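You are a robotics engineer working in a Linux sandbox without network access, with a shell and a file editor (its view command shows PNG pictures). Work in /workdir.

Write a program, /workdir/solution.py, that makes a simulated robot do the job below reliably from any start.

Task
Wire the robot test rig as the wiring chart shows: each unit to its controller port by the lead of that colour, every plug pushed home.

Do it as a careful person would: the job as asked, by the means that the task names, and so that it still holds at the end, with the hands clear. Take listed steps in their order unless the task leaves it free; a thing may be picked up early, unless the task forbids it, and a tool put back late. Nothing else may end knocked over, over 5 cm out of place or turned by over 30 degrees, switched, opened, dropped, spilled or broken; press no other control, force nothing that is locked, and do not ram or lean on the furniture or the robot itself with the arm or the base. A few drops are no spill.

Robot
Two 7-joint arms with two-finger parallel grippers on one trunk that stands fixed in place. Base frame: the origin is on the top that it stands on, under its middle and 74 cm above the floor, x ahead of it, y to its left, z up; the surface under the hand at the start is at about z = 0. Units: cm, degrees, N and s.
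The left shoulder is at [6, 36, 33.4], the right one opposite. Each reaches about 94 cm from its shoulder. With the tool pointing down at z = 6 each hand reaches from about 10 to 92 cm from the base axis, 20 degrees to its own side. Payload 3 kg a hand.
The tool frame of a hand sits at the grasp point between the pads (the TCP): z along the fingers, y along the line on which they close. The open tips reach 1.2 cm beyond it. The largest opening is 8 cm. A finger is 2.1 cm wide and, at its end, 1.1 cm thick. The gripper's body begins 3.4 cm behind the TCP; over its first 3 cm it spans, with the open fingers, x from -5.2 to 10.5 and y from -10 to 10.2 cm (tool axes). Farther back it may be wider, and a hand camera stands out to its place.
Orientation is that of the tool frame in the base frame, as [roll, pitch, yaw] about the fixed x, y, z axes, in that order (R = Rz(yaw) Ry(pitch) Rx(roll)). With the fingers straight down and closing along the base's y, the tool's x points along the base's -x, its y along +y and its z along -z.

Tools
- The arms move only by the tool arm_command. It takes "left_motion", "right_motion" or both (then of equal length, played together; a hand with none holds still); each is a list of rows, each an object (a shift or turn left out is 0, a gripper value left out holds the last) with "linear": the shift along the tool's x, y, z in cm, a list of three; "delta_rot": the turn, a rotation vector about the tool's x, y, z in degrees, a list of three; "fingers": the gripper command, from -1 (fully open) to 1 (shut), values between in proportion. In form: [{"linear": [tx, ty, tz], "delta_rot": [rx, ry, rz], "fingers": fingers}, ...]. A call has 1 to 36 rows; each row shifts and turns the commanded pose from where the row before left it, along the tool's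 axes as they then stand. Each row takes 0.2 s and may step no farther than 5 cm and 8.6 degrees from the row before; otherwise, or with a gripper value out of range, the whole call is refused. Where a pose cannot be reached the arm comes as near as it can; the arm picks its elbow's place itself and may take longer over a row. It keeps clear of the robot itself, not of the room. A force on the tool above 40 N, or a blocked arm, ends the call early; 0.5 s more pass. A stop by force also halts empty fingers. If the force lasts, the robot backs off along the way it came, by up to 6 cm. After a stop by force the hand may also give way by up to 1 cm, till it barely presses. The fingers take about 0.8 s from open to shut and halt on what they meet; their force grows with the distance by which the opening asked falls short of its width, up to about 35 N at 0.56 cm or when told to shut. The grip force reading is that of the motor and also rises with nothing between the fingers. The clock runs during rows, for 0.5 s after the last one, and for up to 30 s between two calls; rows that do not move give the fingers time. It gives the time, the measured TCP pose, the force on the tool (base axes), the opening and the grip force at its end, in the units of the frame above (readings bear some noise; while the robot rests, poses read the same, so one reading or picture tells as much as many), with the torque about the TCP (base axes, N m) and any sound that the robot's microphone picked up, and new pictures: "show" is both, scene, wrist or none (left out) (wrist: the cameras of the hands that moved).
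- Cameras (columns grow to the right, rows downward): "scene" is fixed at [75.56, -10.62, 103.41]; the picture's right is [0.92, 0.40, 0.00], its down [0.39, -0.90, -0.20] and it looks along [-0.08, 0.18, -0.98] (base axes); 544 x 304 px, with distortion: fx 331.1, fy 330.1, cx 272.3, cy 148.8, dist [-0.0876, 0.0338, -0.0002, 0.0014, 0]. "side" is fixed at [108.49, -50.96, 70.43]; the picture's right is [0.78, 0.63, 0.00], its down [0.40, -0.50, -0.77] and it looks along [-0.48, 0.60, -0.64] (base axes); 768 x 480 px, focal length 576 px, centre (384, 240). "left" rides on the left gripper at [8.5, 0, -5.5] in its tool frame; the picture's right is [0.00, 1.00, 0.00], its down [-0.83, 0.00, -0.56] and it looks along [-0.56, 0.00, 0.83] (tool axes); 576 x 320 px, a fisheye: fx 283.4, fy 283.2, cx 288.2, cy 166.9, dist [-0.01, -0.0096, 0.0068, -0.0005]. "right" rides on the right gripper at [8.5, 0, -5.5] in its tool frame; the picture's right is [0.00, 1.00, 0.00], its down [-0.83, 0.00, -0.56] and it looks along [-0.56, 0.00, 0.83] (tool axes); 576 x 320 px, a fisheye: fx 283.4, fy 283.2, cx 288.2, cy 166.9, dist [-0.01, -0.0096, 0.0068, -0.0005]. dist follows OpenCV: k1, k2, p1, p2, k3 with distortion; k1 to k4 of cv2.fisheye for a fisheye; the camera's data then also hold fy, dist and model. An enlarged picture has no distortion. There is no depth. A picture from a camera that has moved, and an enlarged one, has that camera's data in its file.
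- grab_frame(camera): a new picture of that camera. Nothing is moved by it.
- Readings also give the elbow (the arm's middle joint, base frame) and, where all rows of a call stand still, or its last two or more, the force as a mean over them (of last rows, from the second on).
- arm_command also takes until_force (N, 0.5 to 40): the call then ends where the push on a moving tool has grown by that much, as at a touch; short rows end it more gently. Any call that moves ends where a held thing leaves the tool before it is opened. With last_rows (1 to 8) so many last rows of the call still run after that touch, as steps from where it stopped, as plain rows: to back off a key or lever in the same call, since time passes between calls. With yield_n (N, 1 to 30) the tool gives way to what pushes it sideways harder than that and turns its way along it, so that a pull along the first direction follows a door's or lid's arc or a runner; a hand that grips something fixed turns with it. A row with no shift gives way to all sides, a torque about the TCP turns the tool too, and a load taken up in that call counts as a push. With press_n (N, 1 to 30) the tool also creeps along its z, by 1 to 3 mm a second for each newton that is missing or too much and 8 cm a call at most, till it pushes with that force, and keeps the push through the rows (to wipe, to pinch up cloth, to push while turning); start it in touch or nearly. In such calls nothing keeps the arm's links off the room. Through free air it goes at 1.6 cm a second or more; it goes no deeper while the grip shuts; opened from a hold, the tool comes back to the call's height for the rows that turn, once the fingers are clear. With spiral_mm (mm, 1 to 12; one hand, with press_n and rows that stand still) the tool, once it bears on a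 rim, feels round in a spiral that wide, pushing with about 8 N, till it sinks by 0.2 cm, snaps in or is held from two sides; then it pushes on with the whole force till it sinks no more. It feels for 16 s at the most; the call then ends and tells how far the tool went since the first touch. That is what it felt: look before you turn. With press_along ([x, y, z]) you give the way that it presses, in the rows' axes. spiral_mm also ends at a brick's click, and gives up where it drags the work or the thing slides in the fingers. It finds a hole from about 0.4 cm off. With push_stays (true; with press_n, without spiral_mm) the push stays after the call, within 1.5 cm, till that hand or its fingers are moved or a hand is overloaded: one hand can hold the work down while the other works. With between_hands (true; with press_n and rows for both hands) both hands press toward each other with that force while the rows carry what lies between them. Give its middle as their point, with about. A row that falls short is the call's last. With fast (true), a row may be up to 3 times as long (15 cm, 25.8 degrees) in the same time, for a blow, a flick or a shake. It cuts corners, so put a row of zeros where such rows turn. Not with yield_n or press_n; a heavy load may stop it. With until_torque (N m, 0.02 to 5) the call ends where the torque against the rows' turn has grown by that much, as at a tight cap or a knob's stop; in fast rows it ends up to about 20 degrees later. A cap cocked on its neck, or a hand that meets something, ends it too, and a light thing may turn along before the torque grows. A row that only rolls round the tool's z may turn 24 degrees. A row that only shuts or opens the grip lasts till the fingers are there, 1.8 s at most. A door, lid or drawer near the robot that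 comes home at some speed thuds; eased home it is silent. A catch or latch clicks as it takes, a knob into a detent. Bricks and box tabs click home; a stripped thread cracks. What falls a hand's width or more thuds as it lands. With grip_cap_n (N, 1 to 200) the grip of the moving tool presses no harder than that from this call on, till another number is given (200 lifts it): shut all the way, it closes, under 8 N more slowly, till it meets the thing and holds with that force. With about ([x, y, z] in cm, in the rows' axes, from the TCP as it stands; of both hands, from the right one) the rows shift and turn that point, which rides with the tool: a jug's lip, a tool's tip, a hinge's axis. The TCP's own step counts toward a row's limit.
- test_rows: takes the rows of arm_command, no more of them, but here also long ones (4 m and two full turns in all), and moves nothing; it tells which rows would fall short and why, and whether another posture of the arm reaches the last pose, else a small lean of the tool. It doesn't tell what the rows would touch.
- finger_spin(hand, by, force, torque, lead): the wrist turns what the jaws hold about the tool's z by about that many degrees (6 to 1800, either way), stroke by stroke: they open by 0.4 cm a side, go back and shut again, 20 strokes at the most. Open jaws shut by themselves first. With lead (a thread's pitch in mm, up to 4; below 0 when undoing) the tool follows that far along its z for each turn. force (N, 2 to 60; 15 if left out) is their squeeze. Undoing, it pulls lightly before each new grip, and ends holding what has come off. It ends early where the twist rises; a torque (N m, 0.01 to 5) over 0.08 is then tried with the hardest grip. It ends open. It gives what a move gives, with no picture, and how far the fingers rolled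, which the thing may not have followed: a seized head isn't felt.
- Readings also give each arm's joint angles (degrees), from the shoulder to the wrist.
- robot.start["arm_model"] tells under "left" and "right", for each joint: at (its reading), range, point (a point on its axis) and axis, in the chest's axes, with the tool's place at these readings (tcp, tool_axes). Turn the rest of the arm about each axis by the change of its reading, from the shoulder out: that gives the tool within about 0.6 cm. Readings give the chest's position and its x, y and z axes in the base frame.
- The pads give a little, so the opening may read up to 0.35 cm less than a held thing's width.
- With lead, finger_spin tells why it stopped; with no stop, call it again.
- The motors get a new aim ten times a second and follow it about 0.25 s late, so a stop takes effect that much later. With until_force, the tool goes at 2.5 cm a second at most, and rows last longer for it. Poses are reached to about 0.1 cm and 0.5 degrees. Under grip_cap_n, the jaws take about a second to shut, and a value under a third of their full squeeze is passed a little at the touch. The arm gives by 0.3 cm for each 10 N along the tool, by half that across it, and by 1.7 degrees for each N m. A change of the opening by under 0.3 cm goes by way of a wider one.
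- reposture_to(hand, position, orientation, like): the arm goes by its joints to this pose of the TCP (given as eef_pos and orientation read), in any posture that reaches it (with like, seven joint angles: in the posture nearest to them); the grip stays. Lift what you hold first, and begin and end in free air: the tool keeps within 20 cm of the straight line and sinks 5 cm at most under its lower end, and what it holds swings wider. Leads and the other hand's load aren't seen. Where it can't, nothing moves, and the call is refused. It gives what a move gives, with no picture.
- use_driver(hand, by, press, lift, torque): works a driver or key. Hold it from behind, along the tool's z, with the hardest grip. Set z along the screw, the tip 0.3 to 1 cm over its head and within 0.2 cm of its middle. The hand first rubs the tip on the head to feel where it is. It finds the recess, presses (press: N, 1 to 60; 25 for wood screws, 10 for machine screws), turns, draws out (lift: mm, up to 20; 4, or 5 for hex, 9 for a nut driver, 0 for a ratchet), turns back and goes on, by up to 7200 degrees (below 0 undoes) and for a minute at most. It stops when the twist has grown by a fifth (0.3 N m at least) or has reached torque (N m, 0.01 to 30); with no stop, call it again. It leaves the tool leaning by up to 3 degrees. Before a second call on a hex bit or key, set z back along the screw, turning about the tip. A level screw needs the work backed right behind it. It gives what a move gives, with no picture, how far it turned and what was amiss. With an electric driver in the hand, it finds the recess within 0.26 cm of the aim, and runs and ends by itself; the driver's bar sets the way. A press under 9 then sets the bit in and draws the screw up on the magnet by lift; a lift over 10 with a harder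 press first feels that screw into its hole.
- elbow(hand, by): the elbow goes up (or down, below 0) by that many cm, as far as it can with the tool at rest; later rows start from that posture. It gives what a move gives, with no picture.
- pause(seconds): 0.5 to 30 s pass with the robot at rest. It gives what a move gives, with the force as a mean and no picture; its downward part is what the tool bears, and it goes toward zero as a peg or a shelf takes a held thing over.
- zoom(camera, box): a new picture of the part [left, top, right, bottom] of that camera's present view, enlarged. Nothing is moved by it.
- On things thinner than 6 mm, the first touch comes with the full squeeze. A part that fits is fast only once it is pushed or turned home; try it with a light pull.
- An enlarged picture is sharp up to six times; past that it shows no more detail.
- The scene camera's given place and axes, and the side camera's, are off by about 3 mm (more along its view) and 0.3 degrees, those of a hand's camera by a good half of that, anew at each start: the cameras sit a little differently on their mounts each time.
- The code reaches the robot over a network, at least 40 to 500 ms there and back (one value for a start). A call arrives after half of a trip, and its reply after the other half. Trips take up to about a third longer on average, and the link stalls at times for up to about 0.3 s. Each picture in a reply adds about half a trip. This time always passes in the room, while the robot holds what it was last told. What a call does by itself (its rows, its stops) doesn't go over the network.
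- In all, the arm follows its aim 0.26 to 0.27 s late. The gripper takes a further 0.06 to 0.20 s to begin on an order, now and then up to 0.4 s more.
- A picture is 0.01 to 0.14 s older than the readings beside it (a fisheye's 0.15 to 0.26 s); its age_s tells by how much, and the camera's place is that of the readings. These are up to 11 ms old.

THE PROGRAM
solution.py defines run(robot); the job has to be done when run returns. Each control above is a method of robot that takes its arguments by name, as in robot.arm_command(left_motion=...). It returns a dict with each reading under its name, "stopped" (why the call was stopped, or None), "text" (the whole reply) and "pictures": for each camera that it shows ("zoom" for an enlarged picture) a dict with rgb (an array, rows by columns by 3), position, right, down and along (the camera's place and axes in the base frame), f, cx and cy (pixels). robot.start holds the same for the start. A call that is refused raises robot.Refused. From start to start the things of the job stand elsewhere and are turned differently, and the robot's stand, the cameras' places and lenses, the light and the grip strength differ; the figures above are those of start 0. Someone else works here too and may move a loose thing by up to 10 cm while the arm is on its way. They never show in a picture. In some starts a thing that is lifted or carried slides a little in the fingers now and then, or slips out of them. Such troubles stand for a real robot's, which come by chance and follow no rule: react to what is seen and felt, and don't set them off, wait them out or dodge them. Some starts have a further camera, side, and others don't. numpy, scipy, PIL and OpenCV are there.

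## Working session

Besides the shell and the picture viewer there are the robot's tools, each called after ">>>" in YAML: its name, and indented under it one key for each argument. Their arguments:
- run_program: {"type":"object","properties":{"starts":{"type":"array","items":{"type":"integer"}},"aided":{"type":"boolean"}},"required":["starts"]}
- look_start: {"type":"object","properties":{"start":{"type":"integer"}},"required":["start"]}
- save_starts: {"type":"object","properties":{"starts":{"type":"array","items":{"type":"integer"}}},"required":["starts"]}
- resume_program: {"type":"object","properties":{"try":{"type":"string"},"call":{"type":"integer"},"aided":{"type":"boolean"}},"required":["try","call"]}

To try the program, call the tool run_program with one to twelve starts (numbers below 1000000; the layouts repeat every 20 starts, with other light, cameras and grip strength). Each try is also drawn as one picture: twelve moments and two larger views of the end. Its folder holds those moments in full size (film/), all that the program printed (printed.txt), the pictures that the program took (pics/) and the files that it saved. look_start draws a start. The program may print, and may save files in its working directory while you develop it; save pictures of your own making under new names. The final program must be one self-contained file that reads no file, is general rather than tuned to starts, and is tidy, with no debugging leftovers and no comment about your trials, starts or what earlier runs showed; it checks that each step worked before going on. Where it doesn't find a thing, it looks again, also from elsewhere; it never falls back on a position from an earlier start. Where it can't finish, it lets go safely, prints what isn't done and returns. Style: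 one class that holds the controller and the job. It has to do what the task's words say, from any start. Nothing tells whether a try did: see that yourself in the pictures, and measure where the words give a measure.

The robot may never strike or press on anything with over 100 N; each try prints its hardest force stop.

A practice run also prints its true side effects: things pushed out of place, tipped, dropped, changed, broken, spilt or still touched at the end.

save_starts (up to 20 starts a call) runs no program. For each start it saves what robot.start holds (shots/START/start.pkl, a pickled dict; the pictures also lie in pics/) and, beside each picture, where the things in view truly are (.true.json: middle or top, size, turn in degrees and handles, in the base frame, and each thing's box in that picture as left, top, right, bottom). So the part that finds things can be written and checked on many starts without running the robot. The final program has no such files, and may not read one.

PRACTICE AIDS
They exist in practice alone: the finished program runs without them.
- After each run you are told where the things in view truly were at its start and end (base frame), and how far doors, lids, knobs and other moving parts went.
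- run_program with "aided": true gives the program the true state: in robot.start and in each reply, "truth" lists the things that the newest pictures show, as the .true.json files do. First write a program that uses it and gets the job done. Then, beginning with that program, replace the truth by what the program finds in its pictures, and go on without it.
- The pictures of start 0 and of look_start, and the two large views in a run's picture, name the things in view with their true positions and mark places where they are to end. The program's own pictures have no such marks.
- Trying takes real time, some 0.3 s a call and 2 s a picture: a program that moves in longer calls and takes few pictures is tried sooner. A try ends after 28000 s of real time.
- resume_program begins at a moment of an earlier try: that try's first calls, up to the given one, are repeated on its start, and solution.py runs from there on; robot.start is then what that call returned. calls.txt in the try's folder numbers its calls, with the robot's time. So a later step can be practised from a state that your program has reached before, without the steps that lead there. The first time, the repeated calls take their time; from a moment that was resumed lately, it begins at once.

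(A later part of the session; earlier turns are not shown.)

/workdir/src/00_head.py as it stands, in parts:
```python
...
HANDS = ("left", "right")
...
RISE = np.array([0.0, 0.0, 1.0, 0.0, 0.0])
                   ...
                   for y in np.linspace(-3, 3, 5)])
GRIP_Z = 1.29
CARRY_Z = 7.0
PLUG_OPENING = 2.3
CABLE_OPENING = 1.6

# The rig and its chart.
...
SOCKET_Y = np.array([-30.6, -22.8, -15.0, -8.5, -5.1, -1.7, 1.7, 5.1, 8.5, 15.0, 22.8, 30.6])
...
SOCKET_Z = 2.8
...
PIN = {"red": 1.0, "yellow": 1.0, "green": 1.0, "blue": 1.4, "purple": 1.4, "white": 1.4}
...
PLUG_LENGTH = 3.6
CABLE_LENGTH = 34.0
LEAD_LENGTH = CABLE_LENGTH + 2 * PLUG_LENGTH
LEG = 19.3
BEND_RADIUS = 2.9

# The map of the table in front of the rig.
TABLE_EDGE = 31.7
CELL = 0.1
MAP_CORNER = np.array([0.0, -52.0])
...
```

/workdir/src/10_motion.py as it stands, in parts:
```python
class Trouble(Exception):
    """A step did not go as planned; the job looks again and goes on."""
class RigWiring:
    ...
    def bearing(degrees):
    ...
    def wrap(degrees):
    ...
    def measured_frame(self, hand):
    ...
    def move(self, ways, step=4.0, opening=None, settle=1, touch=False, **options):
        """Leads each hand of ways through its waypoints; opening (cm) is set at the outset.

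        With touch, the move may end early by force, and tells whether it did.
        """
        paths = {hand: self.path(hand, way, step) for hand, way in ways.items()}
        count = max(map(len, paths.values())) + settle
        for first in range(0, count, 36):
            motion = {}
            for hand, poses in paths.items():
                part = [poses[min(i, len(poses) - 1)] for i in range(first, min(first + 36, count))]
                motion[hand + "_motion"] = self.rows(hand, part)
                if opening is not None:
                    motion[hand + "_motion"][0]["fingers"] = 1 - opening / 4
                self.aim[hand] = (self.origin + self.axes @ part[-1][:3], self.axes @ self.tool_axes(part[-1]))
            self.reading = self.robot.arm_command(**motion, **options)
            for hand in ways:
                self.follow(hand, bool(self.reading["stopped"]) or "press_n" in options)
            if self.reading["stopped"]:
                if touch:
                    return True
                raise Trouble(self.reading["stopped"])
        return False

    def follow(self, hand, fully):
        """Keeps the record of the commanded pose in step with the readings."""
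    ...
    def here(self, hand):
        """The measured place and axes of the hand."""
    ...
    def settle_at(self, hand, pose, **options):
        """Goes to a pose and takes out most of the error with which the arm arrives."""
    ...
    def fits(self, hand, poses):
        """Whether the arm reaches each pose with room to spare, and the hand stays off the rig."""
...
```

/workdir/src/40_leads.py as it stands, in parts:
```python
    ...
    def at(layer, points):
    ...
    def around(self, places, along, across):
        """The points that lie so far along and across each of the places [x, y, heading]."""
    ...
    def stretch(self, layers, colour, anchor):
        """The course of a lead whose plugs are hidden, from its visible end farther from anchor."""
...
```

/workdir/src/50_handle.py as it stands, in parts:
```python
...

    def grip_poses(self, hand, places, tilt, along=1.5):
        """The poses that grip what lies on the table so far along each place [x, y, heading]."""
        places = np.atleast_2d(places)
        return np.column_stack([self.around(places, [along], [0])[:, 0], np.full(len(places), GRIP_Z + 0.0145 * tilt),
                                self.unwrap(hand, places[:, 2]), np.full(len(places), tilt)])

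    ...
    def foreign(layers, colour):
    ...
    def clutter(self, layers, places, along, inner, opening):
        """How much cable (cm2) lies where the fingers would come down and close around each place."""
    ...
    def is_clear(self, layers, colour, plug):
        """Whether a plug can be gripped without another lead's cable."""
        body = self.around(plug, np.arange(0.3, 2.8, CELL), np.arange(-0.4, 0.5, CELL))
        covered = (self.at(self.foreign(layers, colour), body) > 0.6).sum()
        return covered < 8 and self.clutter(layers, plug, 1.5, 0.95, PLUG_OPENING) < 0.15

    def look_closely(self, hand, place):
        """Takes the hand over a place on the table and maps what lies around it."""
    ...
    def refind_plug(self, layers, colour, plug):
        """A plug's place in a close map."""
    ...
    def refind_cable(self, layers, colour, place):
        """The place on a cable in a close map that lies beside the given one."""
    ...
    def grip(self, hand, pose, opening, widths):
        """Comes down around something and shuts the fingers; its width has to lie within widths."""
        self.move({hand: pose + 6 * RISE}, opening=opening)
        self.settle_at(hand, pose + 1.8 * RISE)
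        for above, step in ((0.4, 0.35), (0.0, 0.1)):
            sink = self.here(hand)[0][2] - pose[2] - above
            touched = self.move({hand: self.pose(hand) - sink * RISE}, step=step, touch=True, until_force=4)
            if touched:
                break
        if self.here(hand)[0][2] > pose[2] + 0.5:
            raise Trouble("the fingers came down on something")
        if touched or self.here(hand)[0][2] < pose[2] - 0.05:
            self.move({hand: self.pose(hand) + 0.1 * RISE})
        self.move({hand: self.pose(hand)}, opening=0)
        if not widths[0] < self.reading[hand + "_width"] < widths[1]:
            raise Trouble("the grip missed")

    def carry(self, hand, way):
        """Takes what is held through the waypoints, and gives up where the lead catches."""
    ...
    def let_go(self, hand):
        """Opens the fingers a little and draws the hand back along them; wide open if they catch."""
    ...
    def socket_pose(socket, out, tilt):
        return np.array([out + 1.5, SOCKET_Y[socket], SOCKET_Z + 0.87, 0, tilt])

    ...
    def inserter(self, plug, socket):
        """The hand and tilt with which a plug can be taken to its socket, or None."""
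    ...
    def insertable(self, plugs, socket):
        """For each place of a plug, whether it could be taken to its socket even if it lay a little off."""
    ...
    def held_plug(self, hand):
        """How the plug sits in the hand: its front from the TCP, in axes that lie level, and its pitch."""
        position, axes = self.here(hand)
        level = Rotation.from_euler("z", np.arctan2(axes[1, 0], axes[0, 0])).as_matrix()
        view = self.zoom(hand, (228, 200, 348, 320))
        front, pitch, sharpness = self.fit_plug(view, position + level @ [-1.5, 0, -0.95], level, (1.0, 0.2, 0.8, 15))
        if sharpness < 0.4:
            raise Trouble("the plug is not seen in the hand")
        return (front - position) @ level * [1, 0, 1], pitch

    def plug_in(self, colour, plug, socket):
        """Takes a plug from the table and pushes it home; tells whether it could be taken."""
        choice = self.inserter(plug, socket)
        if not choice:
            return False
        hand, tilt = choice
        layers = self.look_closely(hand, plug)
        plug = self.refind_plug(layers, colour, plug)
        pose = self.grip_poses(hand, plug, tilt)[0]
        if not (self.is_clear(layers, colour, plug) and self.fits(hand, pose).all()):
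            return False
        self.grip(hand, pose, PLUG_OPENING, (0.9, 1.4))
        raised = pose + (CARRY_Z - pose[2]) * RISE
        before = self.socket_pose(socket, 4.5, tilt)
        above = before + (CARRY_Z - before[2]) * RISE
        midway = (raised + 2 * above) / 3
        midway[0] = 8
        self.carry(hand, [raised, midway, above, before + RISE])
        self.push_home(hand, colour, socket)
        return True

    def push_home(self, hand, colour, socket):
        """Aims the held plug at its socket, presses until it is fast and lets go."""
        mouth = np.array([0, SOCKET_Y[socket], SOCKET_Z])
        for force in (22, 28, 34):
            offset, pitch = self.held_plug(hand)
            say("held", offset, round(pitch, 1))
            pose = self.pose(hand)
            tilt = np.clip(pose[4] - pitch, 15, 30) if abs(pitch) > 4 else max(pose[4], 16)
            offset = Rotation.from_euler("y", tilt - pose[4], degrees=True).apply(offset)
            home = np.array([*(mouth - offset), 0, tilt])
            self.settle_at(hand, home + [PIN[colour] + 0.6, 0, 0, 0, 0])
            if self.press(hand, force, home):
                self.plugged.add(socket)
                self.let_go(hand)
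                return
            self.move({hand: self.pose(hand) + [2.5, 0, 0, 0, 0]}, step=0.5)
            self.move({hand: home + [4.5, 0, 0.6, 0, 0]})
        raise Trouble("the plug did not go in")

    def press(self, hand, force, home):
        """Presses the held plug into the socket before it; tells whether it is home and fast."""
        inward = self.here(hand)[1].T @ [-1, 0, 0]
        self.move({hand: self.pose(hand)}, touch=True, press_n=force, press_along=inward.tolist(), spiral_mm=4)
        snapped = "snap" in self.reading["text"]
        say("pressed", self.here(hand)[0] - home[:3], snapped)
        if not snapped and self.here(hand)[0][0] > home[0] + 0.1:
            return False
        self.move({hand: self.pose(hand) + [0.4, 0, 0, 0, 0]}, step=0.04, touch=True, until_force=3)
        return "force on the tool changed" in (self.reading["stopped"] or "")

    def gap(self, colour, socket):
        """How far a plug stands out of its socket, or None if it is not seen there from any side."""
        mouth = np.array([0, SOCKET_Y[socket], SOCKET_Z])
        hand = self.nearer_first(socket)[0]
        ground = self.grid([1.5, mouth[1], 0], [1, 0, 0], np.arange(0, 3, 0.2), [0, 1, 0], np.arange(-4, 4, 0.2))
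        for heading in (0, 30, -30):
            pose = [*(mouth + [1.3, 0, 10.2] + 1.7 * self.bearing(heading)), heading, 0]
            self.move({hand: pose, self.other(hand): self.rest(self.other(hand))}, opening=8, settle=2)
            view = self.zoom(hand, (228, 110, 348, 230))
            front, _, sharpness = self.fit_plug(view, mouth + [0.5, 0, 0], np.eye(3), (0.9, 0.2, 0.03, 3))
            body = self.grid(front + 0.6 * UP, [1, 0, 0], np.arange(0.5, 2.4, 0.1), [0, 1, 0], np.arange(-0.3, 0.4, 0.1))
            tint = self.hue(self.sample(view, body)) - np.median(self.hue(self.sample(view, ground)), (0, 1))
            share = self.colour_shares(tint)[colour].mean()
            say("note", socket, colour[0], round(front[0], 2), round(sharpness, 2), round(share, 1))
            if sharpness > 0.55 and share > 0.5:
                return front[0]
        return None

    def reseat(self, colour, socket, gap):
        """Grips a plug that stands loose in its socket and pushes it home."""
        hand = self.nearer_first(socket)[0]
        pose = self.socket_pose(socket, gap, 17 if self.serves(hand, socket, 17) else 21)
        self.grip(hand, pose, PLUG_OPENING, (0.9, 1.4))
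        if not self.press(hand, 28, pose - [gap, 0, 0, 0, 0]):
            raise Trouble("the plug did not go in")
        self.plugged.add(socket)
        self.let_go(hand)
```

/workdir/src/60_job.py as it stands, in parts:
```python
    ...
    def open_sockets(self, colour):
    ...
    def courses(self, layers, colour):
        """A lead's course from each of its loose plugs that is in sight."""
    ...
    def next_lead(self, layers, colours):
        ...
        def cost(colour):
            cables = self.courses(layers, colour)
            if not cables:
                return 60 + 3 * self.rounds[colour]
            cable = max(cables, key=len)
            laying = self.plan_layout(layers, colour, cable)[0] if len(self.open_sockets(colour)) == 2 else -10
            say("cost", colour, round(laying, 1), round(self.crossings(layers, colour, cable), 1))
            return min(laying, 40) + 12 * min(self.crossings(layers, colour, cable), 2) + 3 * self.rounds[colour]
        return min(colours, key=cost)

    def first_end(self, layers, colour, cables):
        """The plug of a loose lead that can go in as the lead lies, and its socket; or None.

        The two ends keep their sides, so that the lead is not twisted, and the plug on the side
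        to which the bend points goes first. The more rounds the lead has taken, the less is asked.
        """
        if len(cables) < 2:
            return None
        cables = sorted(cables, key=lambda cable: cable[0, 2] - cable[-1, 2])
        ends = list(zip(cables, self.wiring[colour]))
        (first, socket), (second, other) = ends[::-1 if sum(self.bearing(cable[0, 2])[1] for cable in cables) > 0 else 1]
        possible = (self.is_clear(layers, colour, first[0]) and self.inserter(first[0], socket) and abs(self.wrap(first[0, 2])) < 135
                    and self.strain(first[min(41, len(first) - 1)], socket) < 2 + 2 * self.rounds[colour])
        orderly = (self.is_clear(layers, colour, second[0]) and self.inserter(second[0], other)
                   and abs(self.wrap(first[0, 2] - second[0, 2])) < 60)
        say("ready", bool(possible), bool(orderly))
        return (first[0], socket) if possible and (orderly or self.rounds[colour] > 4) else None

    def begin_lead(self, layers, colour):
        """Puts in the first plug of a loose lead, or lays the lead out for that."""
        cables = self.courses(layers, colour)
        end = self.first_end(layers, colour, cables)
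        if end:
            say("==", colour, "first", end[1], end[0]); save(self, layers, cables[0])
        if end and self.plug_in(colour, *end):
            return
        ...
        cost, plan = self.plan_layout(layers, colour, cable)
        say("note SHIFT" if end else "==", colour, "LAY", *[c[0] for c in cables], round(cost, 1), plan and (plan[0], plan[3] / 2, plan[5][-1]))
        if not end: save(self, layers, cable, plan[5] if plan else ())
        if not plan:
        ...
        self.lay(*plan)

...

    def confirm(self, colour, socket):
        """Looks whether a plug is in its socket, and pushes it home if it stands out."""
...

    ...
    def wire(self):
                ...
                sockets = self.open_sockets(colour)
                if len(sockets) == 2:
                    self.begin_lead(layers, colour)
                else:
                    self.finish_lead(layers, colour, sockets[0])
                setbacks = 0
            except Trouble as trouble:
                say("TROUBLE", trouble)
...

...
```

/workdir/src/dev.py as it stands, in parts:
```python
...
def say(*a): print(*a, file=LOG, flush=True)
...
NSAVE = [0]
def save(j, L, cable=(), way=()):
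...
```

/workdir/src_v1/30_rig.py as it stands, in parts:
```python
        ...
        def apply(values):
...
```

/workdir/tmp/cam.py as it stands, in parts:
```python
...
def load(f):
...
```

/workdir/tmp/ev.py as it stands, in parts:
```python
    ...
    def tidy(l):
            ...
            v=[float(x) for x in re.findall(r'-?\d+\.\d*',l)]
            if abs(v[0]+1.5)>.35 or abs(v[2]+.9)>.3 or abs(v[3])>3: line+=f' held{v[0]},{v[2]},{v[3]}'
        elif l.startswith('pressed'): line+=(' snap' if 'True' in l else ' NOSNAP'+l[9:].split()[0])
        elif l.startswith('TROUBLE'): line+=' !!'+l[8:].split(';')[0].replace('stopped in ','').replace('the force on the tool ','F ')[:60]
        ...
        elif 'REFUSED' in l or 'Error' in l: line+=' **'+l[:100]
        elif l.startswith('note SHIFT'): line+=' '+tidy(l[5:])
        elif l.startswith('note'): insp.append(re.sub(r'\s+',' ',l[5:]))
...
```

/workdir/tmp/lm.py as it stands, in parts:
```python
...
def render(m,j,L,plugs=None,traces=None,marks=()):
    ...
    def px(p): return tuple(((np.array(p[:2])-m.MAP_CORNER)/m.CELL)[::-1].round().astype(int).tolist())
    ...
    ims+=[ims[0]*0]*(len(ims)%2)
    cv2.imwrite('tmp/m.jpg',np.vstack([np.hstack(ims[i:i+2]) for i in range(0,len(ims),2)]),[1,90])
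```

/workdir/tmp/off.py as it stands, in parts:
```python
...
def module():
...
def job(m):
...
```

```bash
cd /workdir && python3 - <<'E'
def edit(p, *pairs):
    p='/workdir/src/'+p; s=open(p).read()
    for a,b in pairs:
        assert a in s, (p,a)
        s=s.replace(a,b)
    open(p,'w').write(s)
edit('00_head.py', ("GRIP_Z = 1.29\n","FINGER_CORNER = np.array([-1.05, 0.0, 1.2])\nGRIP_Z = 1.29\nGRIP_ALONG = 1.75\n"),
     ("LEG = 19.3\nBEND_RADIUS = 2.9\n","LEG = 19.3\nBEND_RADIUS = 2.9\nBEND = int(LEAD_LENGTH)\n"))
edit('10_motion.py', ("""            for hand in ways:
                self.follow(hand, bool(self.reading["stopped"]) or "press_n" in options)
""","""            miss = max(np.linalg.norm(self.measured_frame(hand)[0] - self.aim[hand][0]) for hand in ways)
            for hand in ways:
                self.follow(hand, bool(self.reading["stopped"]) or "press_n" in options)
"""),("""                raise Trouble(self.reading["stopped"])
""","""                raise Trouble(self.reading["stopped"])
            if miss > 2 and "press_n" not in options:
                raise Trouble("the arm fell short")
"""))
s=open('/workdir/src/50_handle.py').read()
i=s.index("    def push_home"); k=s.index("    def gap(")
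s=s[:i]+'''    def push_home(self, hand, colour, socket):
        """Aims the held plug at its socket, presses until it snaps in and lets go."""
        mouth = np.array([0, SOCKET_Y[socket], SOCKET_Z])
        for force in (26, 30, 30):
            offset, pitch = self.held_plug(hand)
            say("held", offset, round(pitch, 1))
            pose = self.pose(hand)
            tilt = np.clip(pose[4] - pitch, 15, 30) if abs(pitch) > 4 else max(pose[4], 16)
            offset = Rotation.from_euler("y", tilt - pose[4], degrees=True).apply(offset)
            home = np.array([*(mouth - offset), 0, tilt])
            self.settle_at(hand, home + [PIN[colour] + 0.6, 0, 0, 0, 0])
            if self.press(hand, force) and self.is_fast(hand):
                self.plugged.add(socket)
                self.let_go(hand)
                return
            self.move({hand: self.pose(hand) + [2.5, 0, 0, 0, 0]}, step=0.3)
            self.move({hand: home + [4.5, 0, 0.6, 0, 0]})
        raise Trouble("the plug did not go in")

    def press(self, hand, force):
        """Presses the held plug into the socket before it; tells whether it was heard to snap in.

        Where the fingertips meet the rig before the plug is home, they take hold farther back.
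        """
        snapped = False
        for _ in range(3):
            inward = self.here(hand)[1].T @ [-1, 0, 0]
            self.move({hand: self.pose(hand)}, touch=True, press_n=force, press_along=inward.tolist(), spiral_mm=4)
            snapped = snapped or "snap" in self.reading["text"]
            position, axes = self.here(hand)
            say("pressed", np.round([(position + axes @ FINGER_CORNER)[0], 0], 2), "snap" in self.reading["text"])
            if (position + axes @ FINGER_CORNER)[0] > 0.1:
                break
            self.move({hand: self.pose(hand)}, opening=PLUG_OPENING)
            self.move({hand: self.pose(hand) + [0.55, 0, 0, 0, 0]})
            self.shut(hand, PLUG_WIDTHS)
        return snapped

    def is_fast(self, hand):
        """Whether the held plug withstands a light pull."""
        self.move({hand: self.pose(hand) + [0.4, 0, 0, 0, 0]}, step=0.04, touch=True, until_force=3)
        return "force on the tool changed" in (self.reading["stopped"] or "")

'''+s[k:]
open('/workdir/src/50_handle.py','w').write(s)
edit('50_handle.py', ("tilt, along=1.5)","tilt, along=GRIP_ALONG)"),("plug, 1.5, 0.95","plug, GRIP_ALONG, 0.95"),("out + 1.5,","out + GRIP_ALONG,"),
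     ("level @ [-1.5, 0, -0.95]","level @ [-GRIP_ALONG, 0, -0.95]"),("(0.9, 1.4)","PLUG_WIDTHS"),
     ("""        self.move({hand: self.pose(hand)}, opening=0)
""","""        self.shut(hand, widths)

    def shut(self, hand, widths):
        \"\"\"Shuts the fingers on something whose width has to lie within widths.\"\"\"
        self.move({hand: self.pose(hand)}, opening=0)
"""),("Comes down around something and shuts the fingers; its width has to lie within widths.","Comes down gently around something and takes hold of it."),
 ("""        if not self.press(hand, 28, pose - [gap, 0, 0, 0, 0]):
            raise""","""        self.press(hand, 30)
        if not self.is_fast(hand):
            raise"""))
edit('00_head.py',("CABLE_OPENING = 1.6\n","PLUG_WIDTHS = (0.9, 1.4)\nCABLE_OPENING = 1.6\nCABLE_WIDTHS = (0.1, 0.5)\n"))
E
cat > src/55_lay.py <<'EOF'

    # ------------------------------------------------------------------ laying a lead out
    # A plan is its cost, about the centimetres by which it falls short of the ideal, and the
    # arguments for lay. Without a plan the cost is infinite.

    @staticmethod
    def room(layer):
        """How far each place on the map is from anything in a layer."""
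        return distance_transform_edt(layer < 0.5) * CELL

    def space(self, room, plugs):
        return self.at(room, self.around(plugs, [0.7, 2.7], [0])).min(-1)

    def bend(self, cable):
        """Where a loose lead's bend lies, also if its course is not seen that far."""
        if len(cable) > BEND:
            return cable[BEND, :2]
        return self.around(cable[0], [LEG], [0])[0]

    @staticmethod
    def strain(bends, socket):
        """How far a lead's bend has to move when one plug goes to this socket."""
        return abs(np.linalg.norm(bends[..., :2] - [0, SOCKET_Y[socket]], axis=-1) - LEG)

    def grips(self, layers, colour, cable, indices, costs):
        """For each hand and way round, the best of these places on a course: (cost, hand, index, pose)."""
        costs, indices = costs[indices < len(cable)], indices[indices < len(cable)]
        if not len(indices):
            return
        places = cable[indices]
        crowd = self.clutter(layers, places, 0, 0.55, CABLE_OPENING)
        crowd += 0.3 * (self.at(layers[colour], self.around(places, [-0.8, -0.4, 0, 0.4, 0.8], [0])) < 0.4).sum(-1)
        crowd[indices < 8] = 0 if self.is_clear(layers, colour, cable[0]) else 5
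        costs = costs + 40 * crowd + 20 * np.maximum(places[:, 0] - TABLE_EDGE + 0.5, 0) + self.chance.uniform(0, 0.5, len(costs))
        for hand in HANDS:
            for flip in (0, 180):
                poses = self.grip_poses(hand, places + [0, 0, flip], 0, 0)
                total = np.where(self.fits(hand, poses), costs + 0.005 * abs(poses[:, 3]), np.inf)
                if total.min() < np.inf:
                    yield total.min(), hand, indices[total.argmin()], poses[total.argmin()]

    def laying_way(self, start, end, heading, hanging, trailing):
        """Waypoints that lift a lead by what hangs, then draw what trails out along heading to end."""
        ahead = np.r_[self.bearing(heading), 0, 0]
        behind = end - 1.1 * trailing * ahead
        lifted = start + (hanging + 3) * RISE
        lifted[0] -= np.clip(start[0] - 23, 0, hanging / 2)
        return np.array([start + 3 * RISE, lifted, behind + (hanging + 3) * RISE, behind + (trailing + 2) * RISE,
                         behind + 0.62 * trailing * (ahead + RISE) + 2 * RISE, end + 2 * RISE, end + 0.9 * RISE])

    def lay(self, hand, colour, cable, index, way):
        """Grips a lead at a place on its course, takes it through the waypoints and lets go."""
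        pose = way[0] - 3 * RISE
        layers = self.look_closely(hand, pose[[0, 1, 3]])
        if index < 8:
            plug = self.refind_plug(layers, colour, cable[0])
            pose[:2] = self.around(plug, [index / 2], [0])[0]
            pose[3] += self.wrap(plug[2] - cable[0, 2])
            self.grip(hand, pose, PLUG_OPENING, PLUG_WIDTHS)
        else:
            pose[:2] = self.refind_cable(layers, colour, cable[index])[:2]
            self.grip(hand, pose, CABLE_OPENING, CABLE_WIDTHS)
        self.carry(hand, way[:-1])
        self.move({hand: way[-1]}, step=0.5, touch=True, until_force=4)
        self.let_go(hand)

    def plan_layout(self, layers, colour, cable):
        """Plans to lift a loose lead by its bend and to lay it along the rig.

        The bend is to lie before one socket, and both plugs free on the table before the other:
        then one plug can be put in while the second stays where it is.
        """
        room = self.room(self.foreign(layers, colour))
        goals, costs = [], []
        for side, (first, second) in ((-1, self.wiring[colour]), (1, self.wiring[colour][::-1])):
            bends = np.stack(np.meshgrid(np.arange(17, 27, 1.5), np.arange(-36, 36.1, 1.5),
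                                         side * np.arange(50, 96, 15.0)), -1).reshape(-1, 3)
            bends[:, :2] += self.chance.uniform(-0.7, 0.7, 2)
            cost = self.strain(bends, first) + np.maximum(3 - self.at(room, bends), 0)
            for socket, across in ((first, side * BEND_RADIUS), (second, -side * BEND_RADIUS)):
                plugs = np.column_stack([self.around(bends, [-LEG], [across])[:, 0], bends[:, 2]])
                cost += (15 * ~self.insertable(plugs, socket) + 3 * np.maximum(4.5 - self.space(room, plugs), 0)
                         + 0.4 * np.maximum(16 - plugs[:, 0], 0) + 5 * np.maximum(plugs[:, 0] - 25, 0)
                         + 0.6 * np.maximum(np.hypot(plugs[:, 0], plugs[:, 1] - SOCKET_Y[first]) - 29, 0))
            goals.append(bends)
            costs.append(cost)
        goals, costs = np.concatenate(goals), np.concatenate(costs)
        offsets = np.arange(-6, 7)
        best = (np.inf, None)
        for cost, hand, index, start in self.grips(layers, colour, cable, BEND + offsets, 0.12 * offsets ** 2):
            tails = (cable[0, :2] + cable[-1, :2]) / 2 if len(cable) > 64 else cable[0, :2]
            axis = np.degrees(np.arctan2(*(cable[index, :2] - tails)[::-1]))
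            ends = self.grip_poses(hand, goals + [0, 0, start[3] - axis], 0, 0)
            behind = np.column_stack([self.around(goals, [-1.1 * LEG], [0])[:, 0], ends[:, 2:] + [LEG + 3, 0, 0]])
            total = np.where(self.fits(hand, ends) & self.fits(hand, behind), cost + costs, np.inf)
            if cost < 14 and total.min() < best[0]:
                way = self.laying_way(start, ends[total.argmin()], goals[total.argmin(), 2], LEG + 0.5, LEG)
                best = (total.min(), (hand, colour, cable, index, way))
        return best

    def plan_move(self, layers, colour, cable, goals, costs, grip_cost, lift):
        """Plans to grip a lead near one plug and to take that plug to the best of the goals.

        grip_cost is the cost for each centimetre between the plug and the grip. With lift, the
        plug is carried; without, it slides over the table.
        """
        indices = np.r_[3, 10:36]
        turns = self.wrap(goals[:, 2] - cable[0, 2])
        best = (np.inf, None)
        for cost, hand, index, start in self.grips(layers, colour, cable, indices, grip_cost * indices / 2):
            offset = complex(*(cable[index, :2] - cable[0, :2])) * np.exp(1j * np.radians(turns))
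            ends = np.tile(start, (len(goals), 1))
            ends[:, :2] = goals[:, :2] + np.column_stack([offset.real, offset.imag])
            ends[:, 3] += turns
            total = np.where(self.fits(hand, ends) & (ends[:, 0] < TABLE_EDGE - 2), cost + costs, np.inf)
            if total.min() < best[0]:
                hanging = min(index / 2 + 1, 10) if lift else 1.5
                way = self.laying_way(start, ends[total.argmin()], goals[total.argmin(), 2], hanging, max(hanging - 2, 0))
                best = (total.min(), (hand, colour, cable, index, way))
        return best

    def plan_pull(self, layers, colour, cable):
        """Plans to slide a loose lead to where its bend lies free and within reach."""
        shifts = np.stack(np.meshgrid(np.arange(-16, 11, 1.0), np.arange(-12, 13, 2.0), [0.0]), -1).reshape(-1, 3)
        goals, bends = cable[0] + shifts, self.bend(cable) + shifts[:, :2]
        travel = np.linalg.norm(shifts, axis=1)
        costs = (0.2 * travel + 3 * np.maximum(5 - travel, 0) + 2 * np.maximum(bends[:, 0] - 22, 0) + np.maximum(17 - bends[:, 0], 0)
                 + 2 * np.maximum(3 - self.at(self.room(self.foreign(layers, colour)), bends), 0)
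                 + 10 * np.maximum(3 - goals[:, 0], 0) + 10 * np.maximum(goals[:, 0] - 27, 0) + np.maximum(abs(bends[:, 1]) - 36, 0))
        return self.plan_move(layers, colour, cable, goals, costs, -0.5, False)

    def plug_costs(self, layers, colour, cable, goals, socket):
        """How ill a plug would lie at each of the goals for being taken to its socket."""
        cells = np.round((cable[:30, 1::-1] - MAP_CORNER[::-1]) / CELL).astype(np.int32)
        rest = cv2.polylines(layers[colour].copy(), [cells], False, 0.0, 15)
        space = self.space(self.room(np.maximum(self.foreign(layers, colour), rest)), goals)
        travel = np.linalg.norm(goals[:, :2] - cable[0, :2], axis=1)
        return (8 * np.maximum(3.8 - space, 0) + np.maximum(6.5 - space, 0) + 40 * ~self.insertable(goals, socket)
                + 0.2 * travel + 2 * np.maximum(3 - travel, 0) + 0.4 * np.maximum(15 - goals[:, 0], 0)
                + 10 * np.maximum(goals[:, 0] - 27, 0))

    def plan_swing(self, layers, colour, cable, socket):
        """Plans to swing one leg of a loose lead about the bend, away from the other leg."""
        turns = np.arange(-6, 50, 2.0) * (1 if socket == self.wiring[colour][0] else -1)
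        bend = self.bend(cable)
        legs = complex(*(cable[0, :2] - bend)) * np.exp(1j * np.radians(turns))
        goals = np.column_stack([bend[0] + legs.real, bend[1] + legs.imag, cable[0, 2] + turns])
        return self.plan_move(layers, colour, cable, goals, self.plug_costs(layers, colour, cable, goals, socket), 0.3, False)

    def plan_shift(self, layers, colour, cable, socket, anchor):
        """Plans to lay a lead's loose plug free and within reach, while the other stays seated at anchor."""
        goals = np.stack(np.meshgrid(np.arange(6, 26.1, 1.0), np.arange(-40, 40.1, 1.0), [-20.0, 0.0, 20.0]), -1).reshape(-1, 3)
        goals[:, :2] += self.chance.uniform(-0.5, 0.5, 2)
        goals = goals[abs(np.linalg.norm(goals[:, :2] - anchor, axis=1) - 21) < 11]
        costs = 0.1 * abs(goals[:, 2]) + 0.4 * abs(goals[:, 1] - SOCKET_Y[socket])
        # Left alone, the lead lies as two straight legs that meet away from the rig.
        toward = anchor - goals[:, :2]
        spread = np.arccos(np.linalg.norm(toward, axis=1) / (2 * LEG)) * (1 if socket == self.wiring[colour][1] else -1)
        goals[:, 2] += np.degrees(np.arctan2(toward[:, 1], toward[:, 0]) + spread)
        cost, plan = self.plan_move(layers, colour, cable, goals, costs + self.plug_costs(layers, colour, cable, goals, socket), 1.2, True)
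        if plan:
            index, way = plan[3:]
            self.keep_slack(way[1:], np.array([PLUG_LENGTH, anchor[1], SOCKET_Z]), CABLE_LENGTH - index / 2 - 0.5)
        return cost, plan

    @staticmethod
    def keep_slack(way, anchor, length):
        """Draws waypoints toward an anchor where they are farther from it than length."""
        offsets = way[:, :2] - anchor[:2]
        allowed = np.sqrt(length ** 2 - (way[:, 2] - anchor[2]) ** 2)
        way[:, :2] = anchor[:2] + offsets * np.minimum(allowed / np.linalg.norm(offsets, axis=1), 1)[:, None]
EOF
python3 - <<'E'
p='/workdir/src/60_job.py'; s=open(p).read()
i=s.index("    def first_end"); k=s.index("    def confirm(")
s=s[:i]+'''    def ends(self, colour, cables):
        """The two courses of a loose lead with their sockets, in the order in which they go in.

        The ends keep their sides, so that the lead is not twisted, and the plug on the side to
        which the bend points goes first.
        """
        ends = list(zip(sorted(cables, key=lambda cable: cable[0, 2] - cable[-1, 2]), self.wiring[colour]))
        return ends[::-1] if sum(self.bearing(cable[0, 2])[1] for cable in cables) > 0 else ends

    def is_laid_out(self, colour, ends):
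        """Whether a loose lead lies fit for its first plug to go in; the less is asked the longer it takes."""
        (first, socket), (second, other) = ends
        possible = (self.inserter(first[0], socket) and abs(self.wrap(first[0, 2])) < 135
                    and self.strain(self.bend(first), socket) < 2 + 2 * self.rounds[colour])
        orderly = self.inserter(second[0], other) and abs(self.wrap(first[0, 2] - second[0, 2])) < 70
        return possible and (orderly or self.rounds[colour] > 5)

    def begin_lead(self, layers, colour):
        """Puts in the first plug of a loose lead; gives a plan instead where it has to be moved first."""
        cables = self.courses(layers, colour)
        ends = self.ends(colour, cables)
        say("==", colour, *[c[0] for c, _ in ends]); save(self, layers, *cables[:1])
        if len(ends) == 2 and self.is_laid_out(colour, ends):
            crowded = [(cable, socket) for cable, socket in ends if not self.is_clear(layers, colour, cable[0])]
            first, socket = ends[0]
            if self.is_clear(layers, colour, first[0]) and self.plug_in(colour, first[0], socket):
                return None
            cost, plan = min((self.plan_swing(layers, colour, *end) for end in crowded or ends), key=lambda plan: plan[0])
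            say("note SHIFT swing", round(cost, 1))
            if cost < 16 and self.rounds[colour] % 4:
                return plan
        cables = cables or [self.stretch(layers, colour, np.zeros(2))]
        cost, plan = self.plan_layout(layers, colour, max(cables, key=len))
        say("note SHIFT layout", round(min(cost, 999), 1))
        if not plan:
            cost, plan = min((self.plan_pull(layers, colour, cable) for cable in cables), key=lambda plan: plan[0])
            say("note SHIFT pull", round(min(cost, 999), 1))
        if not plan:
            raise Trouble(f"the {colour} lead cannot be gripped")
        return plan

    def finish_lead(self, layers, colour, socket):
        """Puts in the second plug of a lead; gives a plan instead where it has to be moved first."""
        cables = self.courses(layers, colour)
        say("==", colour, "second", socket, *[c[0] for c in cables]); save(self, layers, *cables)
        if cables and self.is_clear(layers, colour, cables[0][0]) and self.plug_in(colour, cables[0][0], socket):
            return None
        if not cables and self.confirm(colour, socket):
            return None
        anchor = np.array([0, SOCKET_Y[sum(self.wiring[colour]) - socket]])
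        cost, plan = self.plan_shift(layers, colour, cables[0] if cables else self.stretch(layers, colour, anchor), socket, anchor)
        say("note SHIFT", round(min(cost, 999), 1))
        if not plan:
            raise Trouble(f"the {colour} lead cannot be gripped")
        return plan

'''+s[k:]
s=s.replace("""                if len(sockets) == 2:
                    self.begin_lead(layers, colour)
                else:
                    self.finish_lead(layers, colour, sockets[0])
""","""                plan = self.begin_lead(layers, colour) if len(sockets) == 2 else self.finish_lead(layers, colour, sockets[0])
                if plan:
                    say("note SHIFT", plan[0], plan[3] / 2, plan[4][-1][[0, 1, 3]]); NSAVE[0] -= 1; save(self, layers, plan[2], plan[4])
                    self.lay(*plan)
""")
s=s.replace("except Trouble as trouble:","except (Trouble, self.robot.Refused) as trouble:")
s=s.replace("min(laying, 40) + 12","min(laying, 30) + 12").replace("round(laying, 1)","round(min(laying, 999), 1)")
open(p,'w').write(s)
p='/workdir/tmp/ev.py'; s=open(p).read()
s=s.replace("tidy(l[5:])","tidy(l[11:])").replace("v[0]+1.5","v[0]+1.75")
s=s.replace("""(' snap' if 'True' in l else ' NOSNAP'+l[9:].split()[0])""","""(' snap' if 'True' in l else ' NOSNAP')+('' if float(l[9:].split()[0])>.1 and 'True' in l else l[9:].split()[0])""")
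open(p,'w').write(s)
E
./build.sh dev.py x2.py
cat > tmp/pm.py <<'EOF'
"""replay begin_lead on saved maps: pm.py run:n:colour ..."""
from off import *
from lm import render
m=module(); np.set_printoptions(precision=1,suppress=True); ims=[]
for a in sys.argv[1:]:
    run,n,c=a.split(':'); D=pickle.load(open(f'runs/{run}/map{int(n):02d}.pkl','rb'))
    j=job(m); j.origin,j.axes,j.wiring,j.plugged=D['origin'],D['axes'],D['wiring'],D['plugged']; j.rounds[c]=2
    L={k:v.astype(np.float32)/255 for k,v in D['layers'].items()}
    out=[]; m.say=lambda *a: out.extend(a); m.save=lambda *a:0
    j.plug_in=lambda *a: out.append('PLUG') or True; j.confirm=lambda *a: False
    so=j.open_sockets(c); t0=time.time()
    plan=j.begin_lead(L,c) if len(so)==2 else j.finish_lead(L,c,so[0])
    print(a,*[str(o).replace('note SHIFT','') for o in out[1:]],plan and (plan[0],float(plan[3]/2)),f'{time.time()-t0:.1f}s')
    im=render(m,j,L,[],[plan[2]] if plan else []); px=lambda p: tuple(((np.array(p[:2])-m.MAP_CORNER)/m.CELL)[::-1].round().astype(int).tolist())
    if plan:
        for p,q in zip(plan[4][:-1],plan[4][1:]): cv2.line(im,px(p),px(q),(255,128,255),2)
        e=plan[4][-1]; cv2.circle(im,px(e),5,(255,128,255),-1); d=j.bearing(e[3])[:2]*2; cv2.line(im,px(e[:2]-d),px(e[:2]+d),(0,0,0),2)
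    cv2.putText(im,a,(65,350),0,1,(255,0,255),2); ims.append(im[:370,60:980])
ims+=[ims[0]*0]*(-len(ims)%3)
cv2.imwrite('tmp/m.jpg',cv2.resize(np.vstack([np.hstack(ims[i:i+3]) for i in range(0,len(ims),3)]),None,fx=.55,fy=.55,interpolation=cv2.INTER_AREA),[1,90])
EOF
python3 tmp/pm.py 011_start109:{19,20,21,22,40}:purple 011_start113:{10,11}:red 010_start2:{7,8}:green 010_start2:{12,14}:blue 010_start2:{19,23}:red 010_start16:10:red 010_start19:21:purple
```

```text
1183 solution.py
011_start109:19:purple purple [  9.3 -26.1  11.7] [ 10.8 -31.8  14.8]  layout 49.7 ('right', 20.5) 0.4s
011_start109:20:purple purple [19.3 13.8 90. ] [21.2 10.1 92.6]  swing 31.2  layout 5.2 ('left', 20.0) 0.5s
011_start109:21:purple purple [15.3 17.1 86.4] [17.2 18.7 77.5]  swing 3.9 ('left', 6.0) 0.3s
011_start109:22:purple purple [14.2 13.1 77. ] [17.  14.6 75.3]  swing 3.7 ('left', 5.0) 0.3s
011_start109:40:purple purple [17.4 13.2 98.8] [18.4 14.4 85.2]  swing 3.9 ('left', 7.0) 0.3s
011_start113:10:red red [ 9.9  3.6 -3.1] [10.2  9.4 -8.4]  layout 32.0 ('left', 21.0) 0.5s
011_start113:11:red red [ 19.  -14.5 -95.8] [ 17.4 -17.2 -86.3]  swing 6.5 ('right', 6.5) 0.5s
010_start2:7:green green [18.5 24.6 -3.9] [18.9 30.4 -3.8]  layout 999  pull -1.4 ('left', 12.0) 0.4s
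010_start2:8:green green [15.7 12.1 88.9] [16.8 14.1 71. ]  swing 23.4  layout 10.6 ('left', 20.0) 0.4s
010_start2:12:blue blue [ 23.6  -4.2 119.8] [ 26.   -5.9 106.9]  swing 7.4 ('right', 5.0) 0.3s
010_start2:14:blue blue [  20.2   -3.5 -116.2] [ 19.5   0.  -95.3]  swing 22.5  layout 11.3 ('right', 20.0) 0.5s
010_start2:19:red red [ 19.1 -14.3 -84.1] [ 20.6 -13.7 -89.9]  swing 7.6 ('right', 14.0) 1.6s
010_start2:23:red red second 3 [ 12.5 -42.6  94.9] PLUG None 0.2s
010_start16:10:red red [ 10.4  12.2 -48.9] [ 10.3   9.2 -22.3]  layout 20.8 ('left', 20.5) 0.5s
010_start19:21:purple purple second 8 [ 8.6 25.7 68.7] PLUG None 0.2s
```

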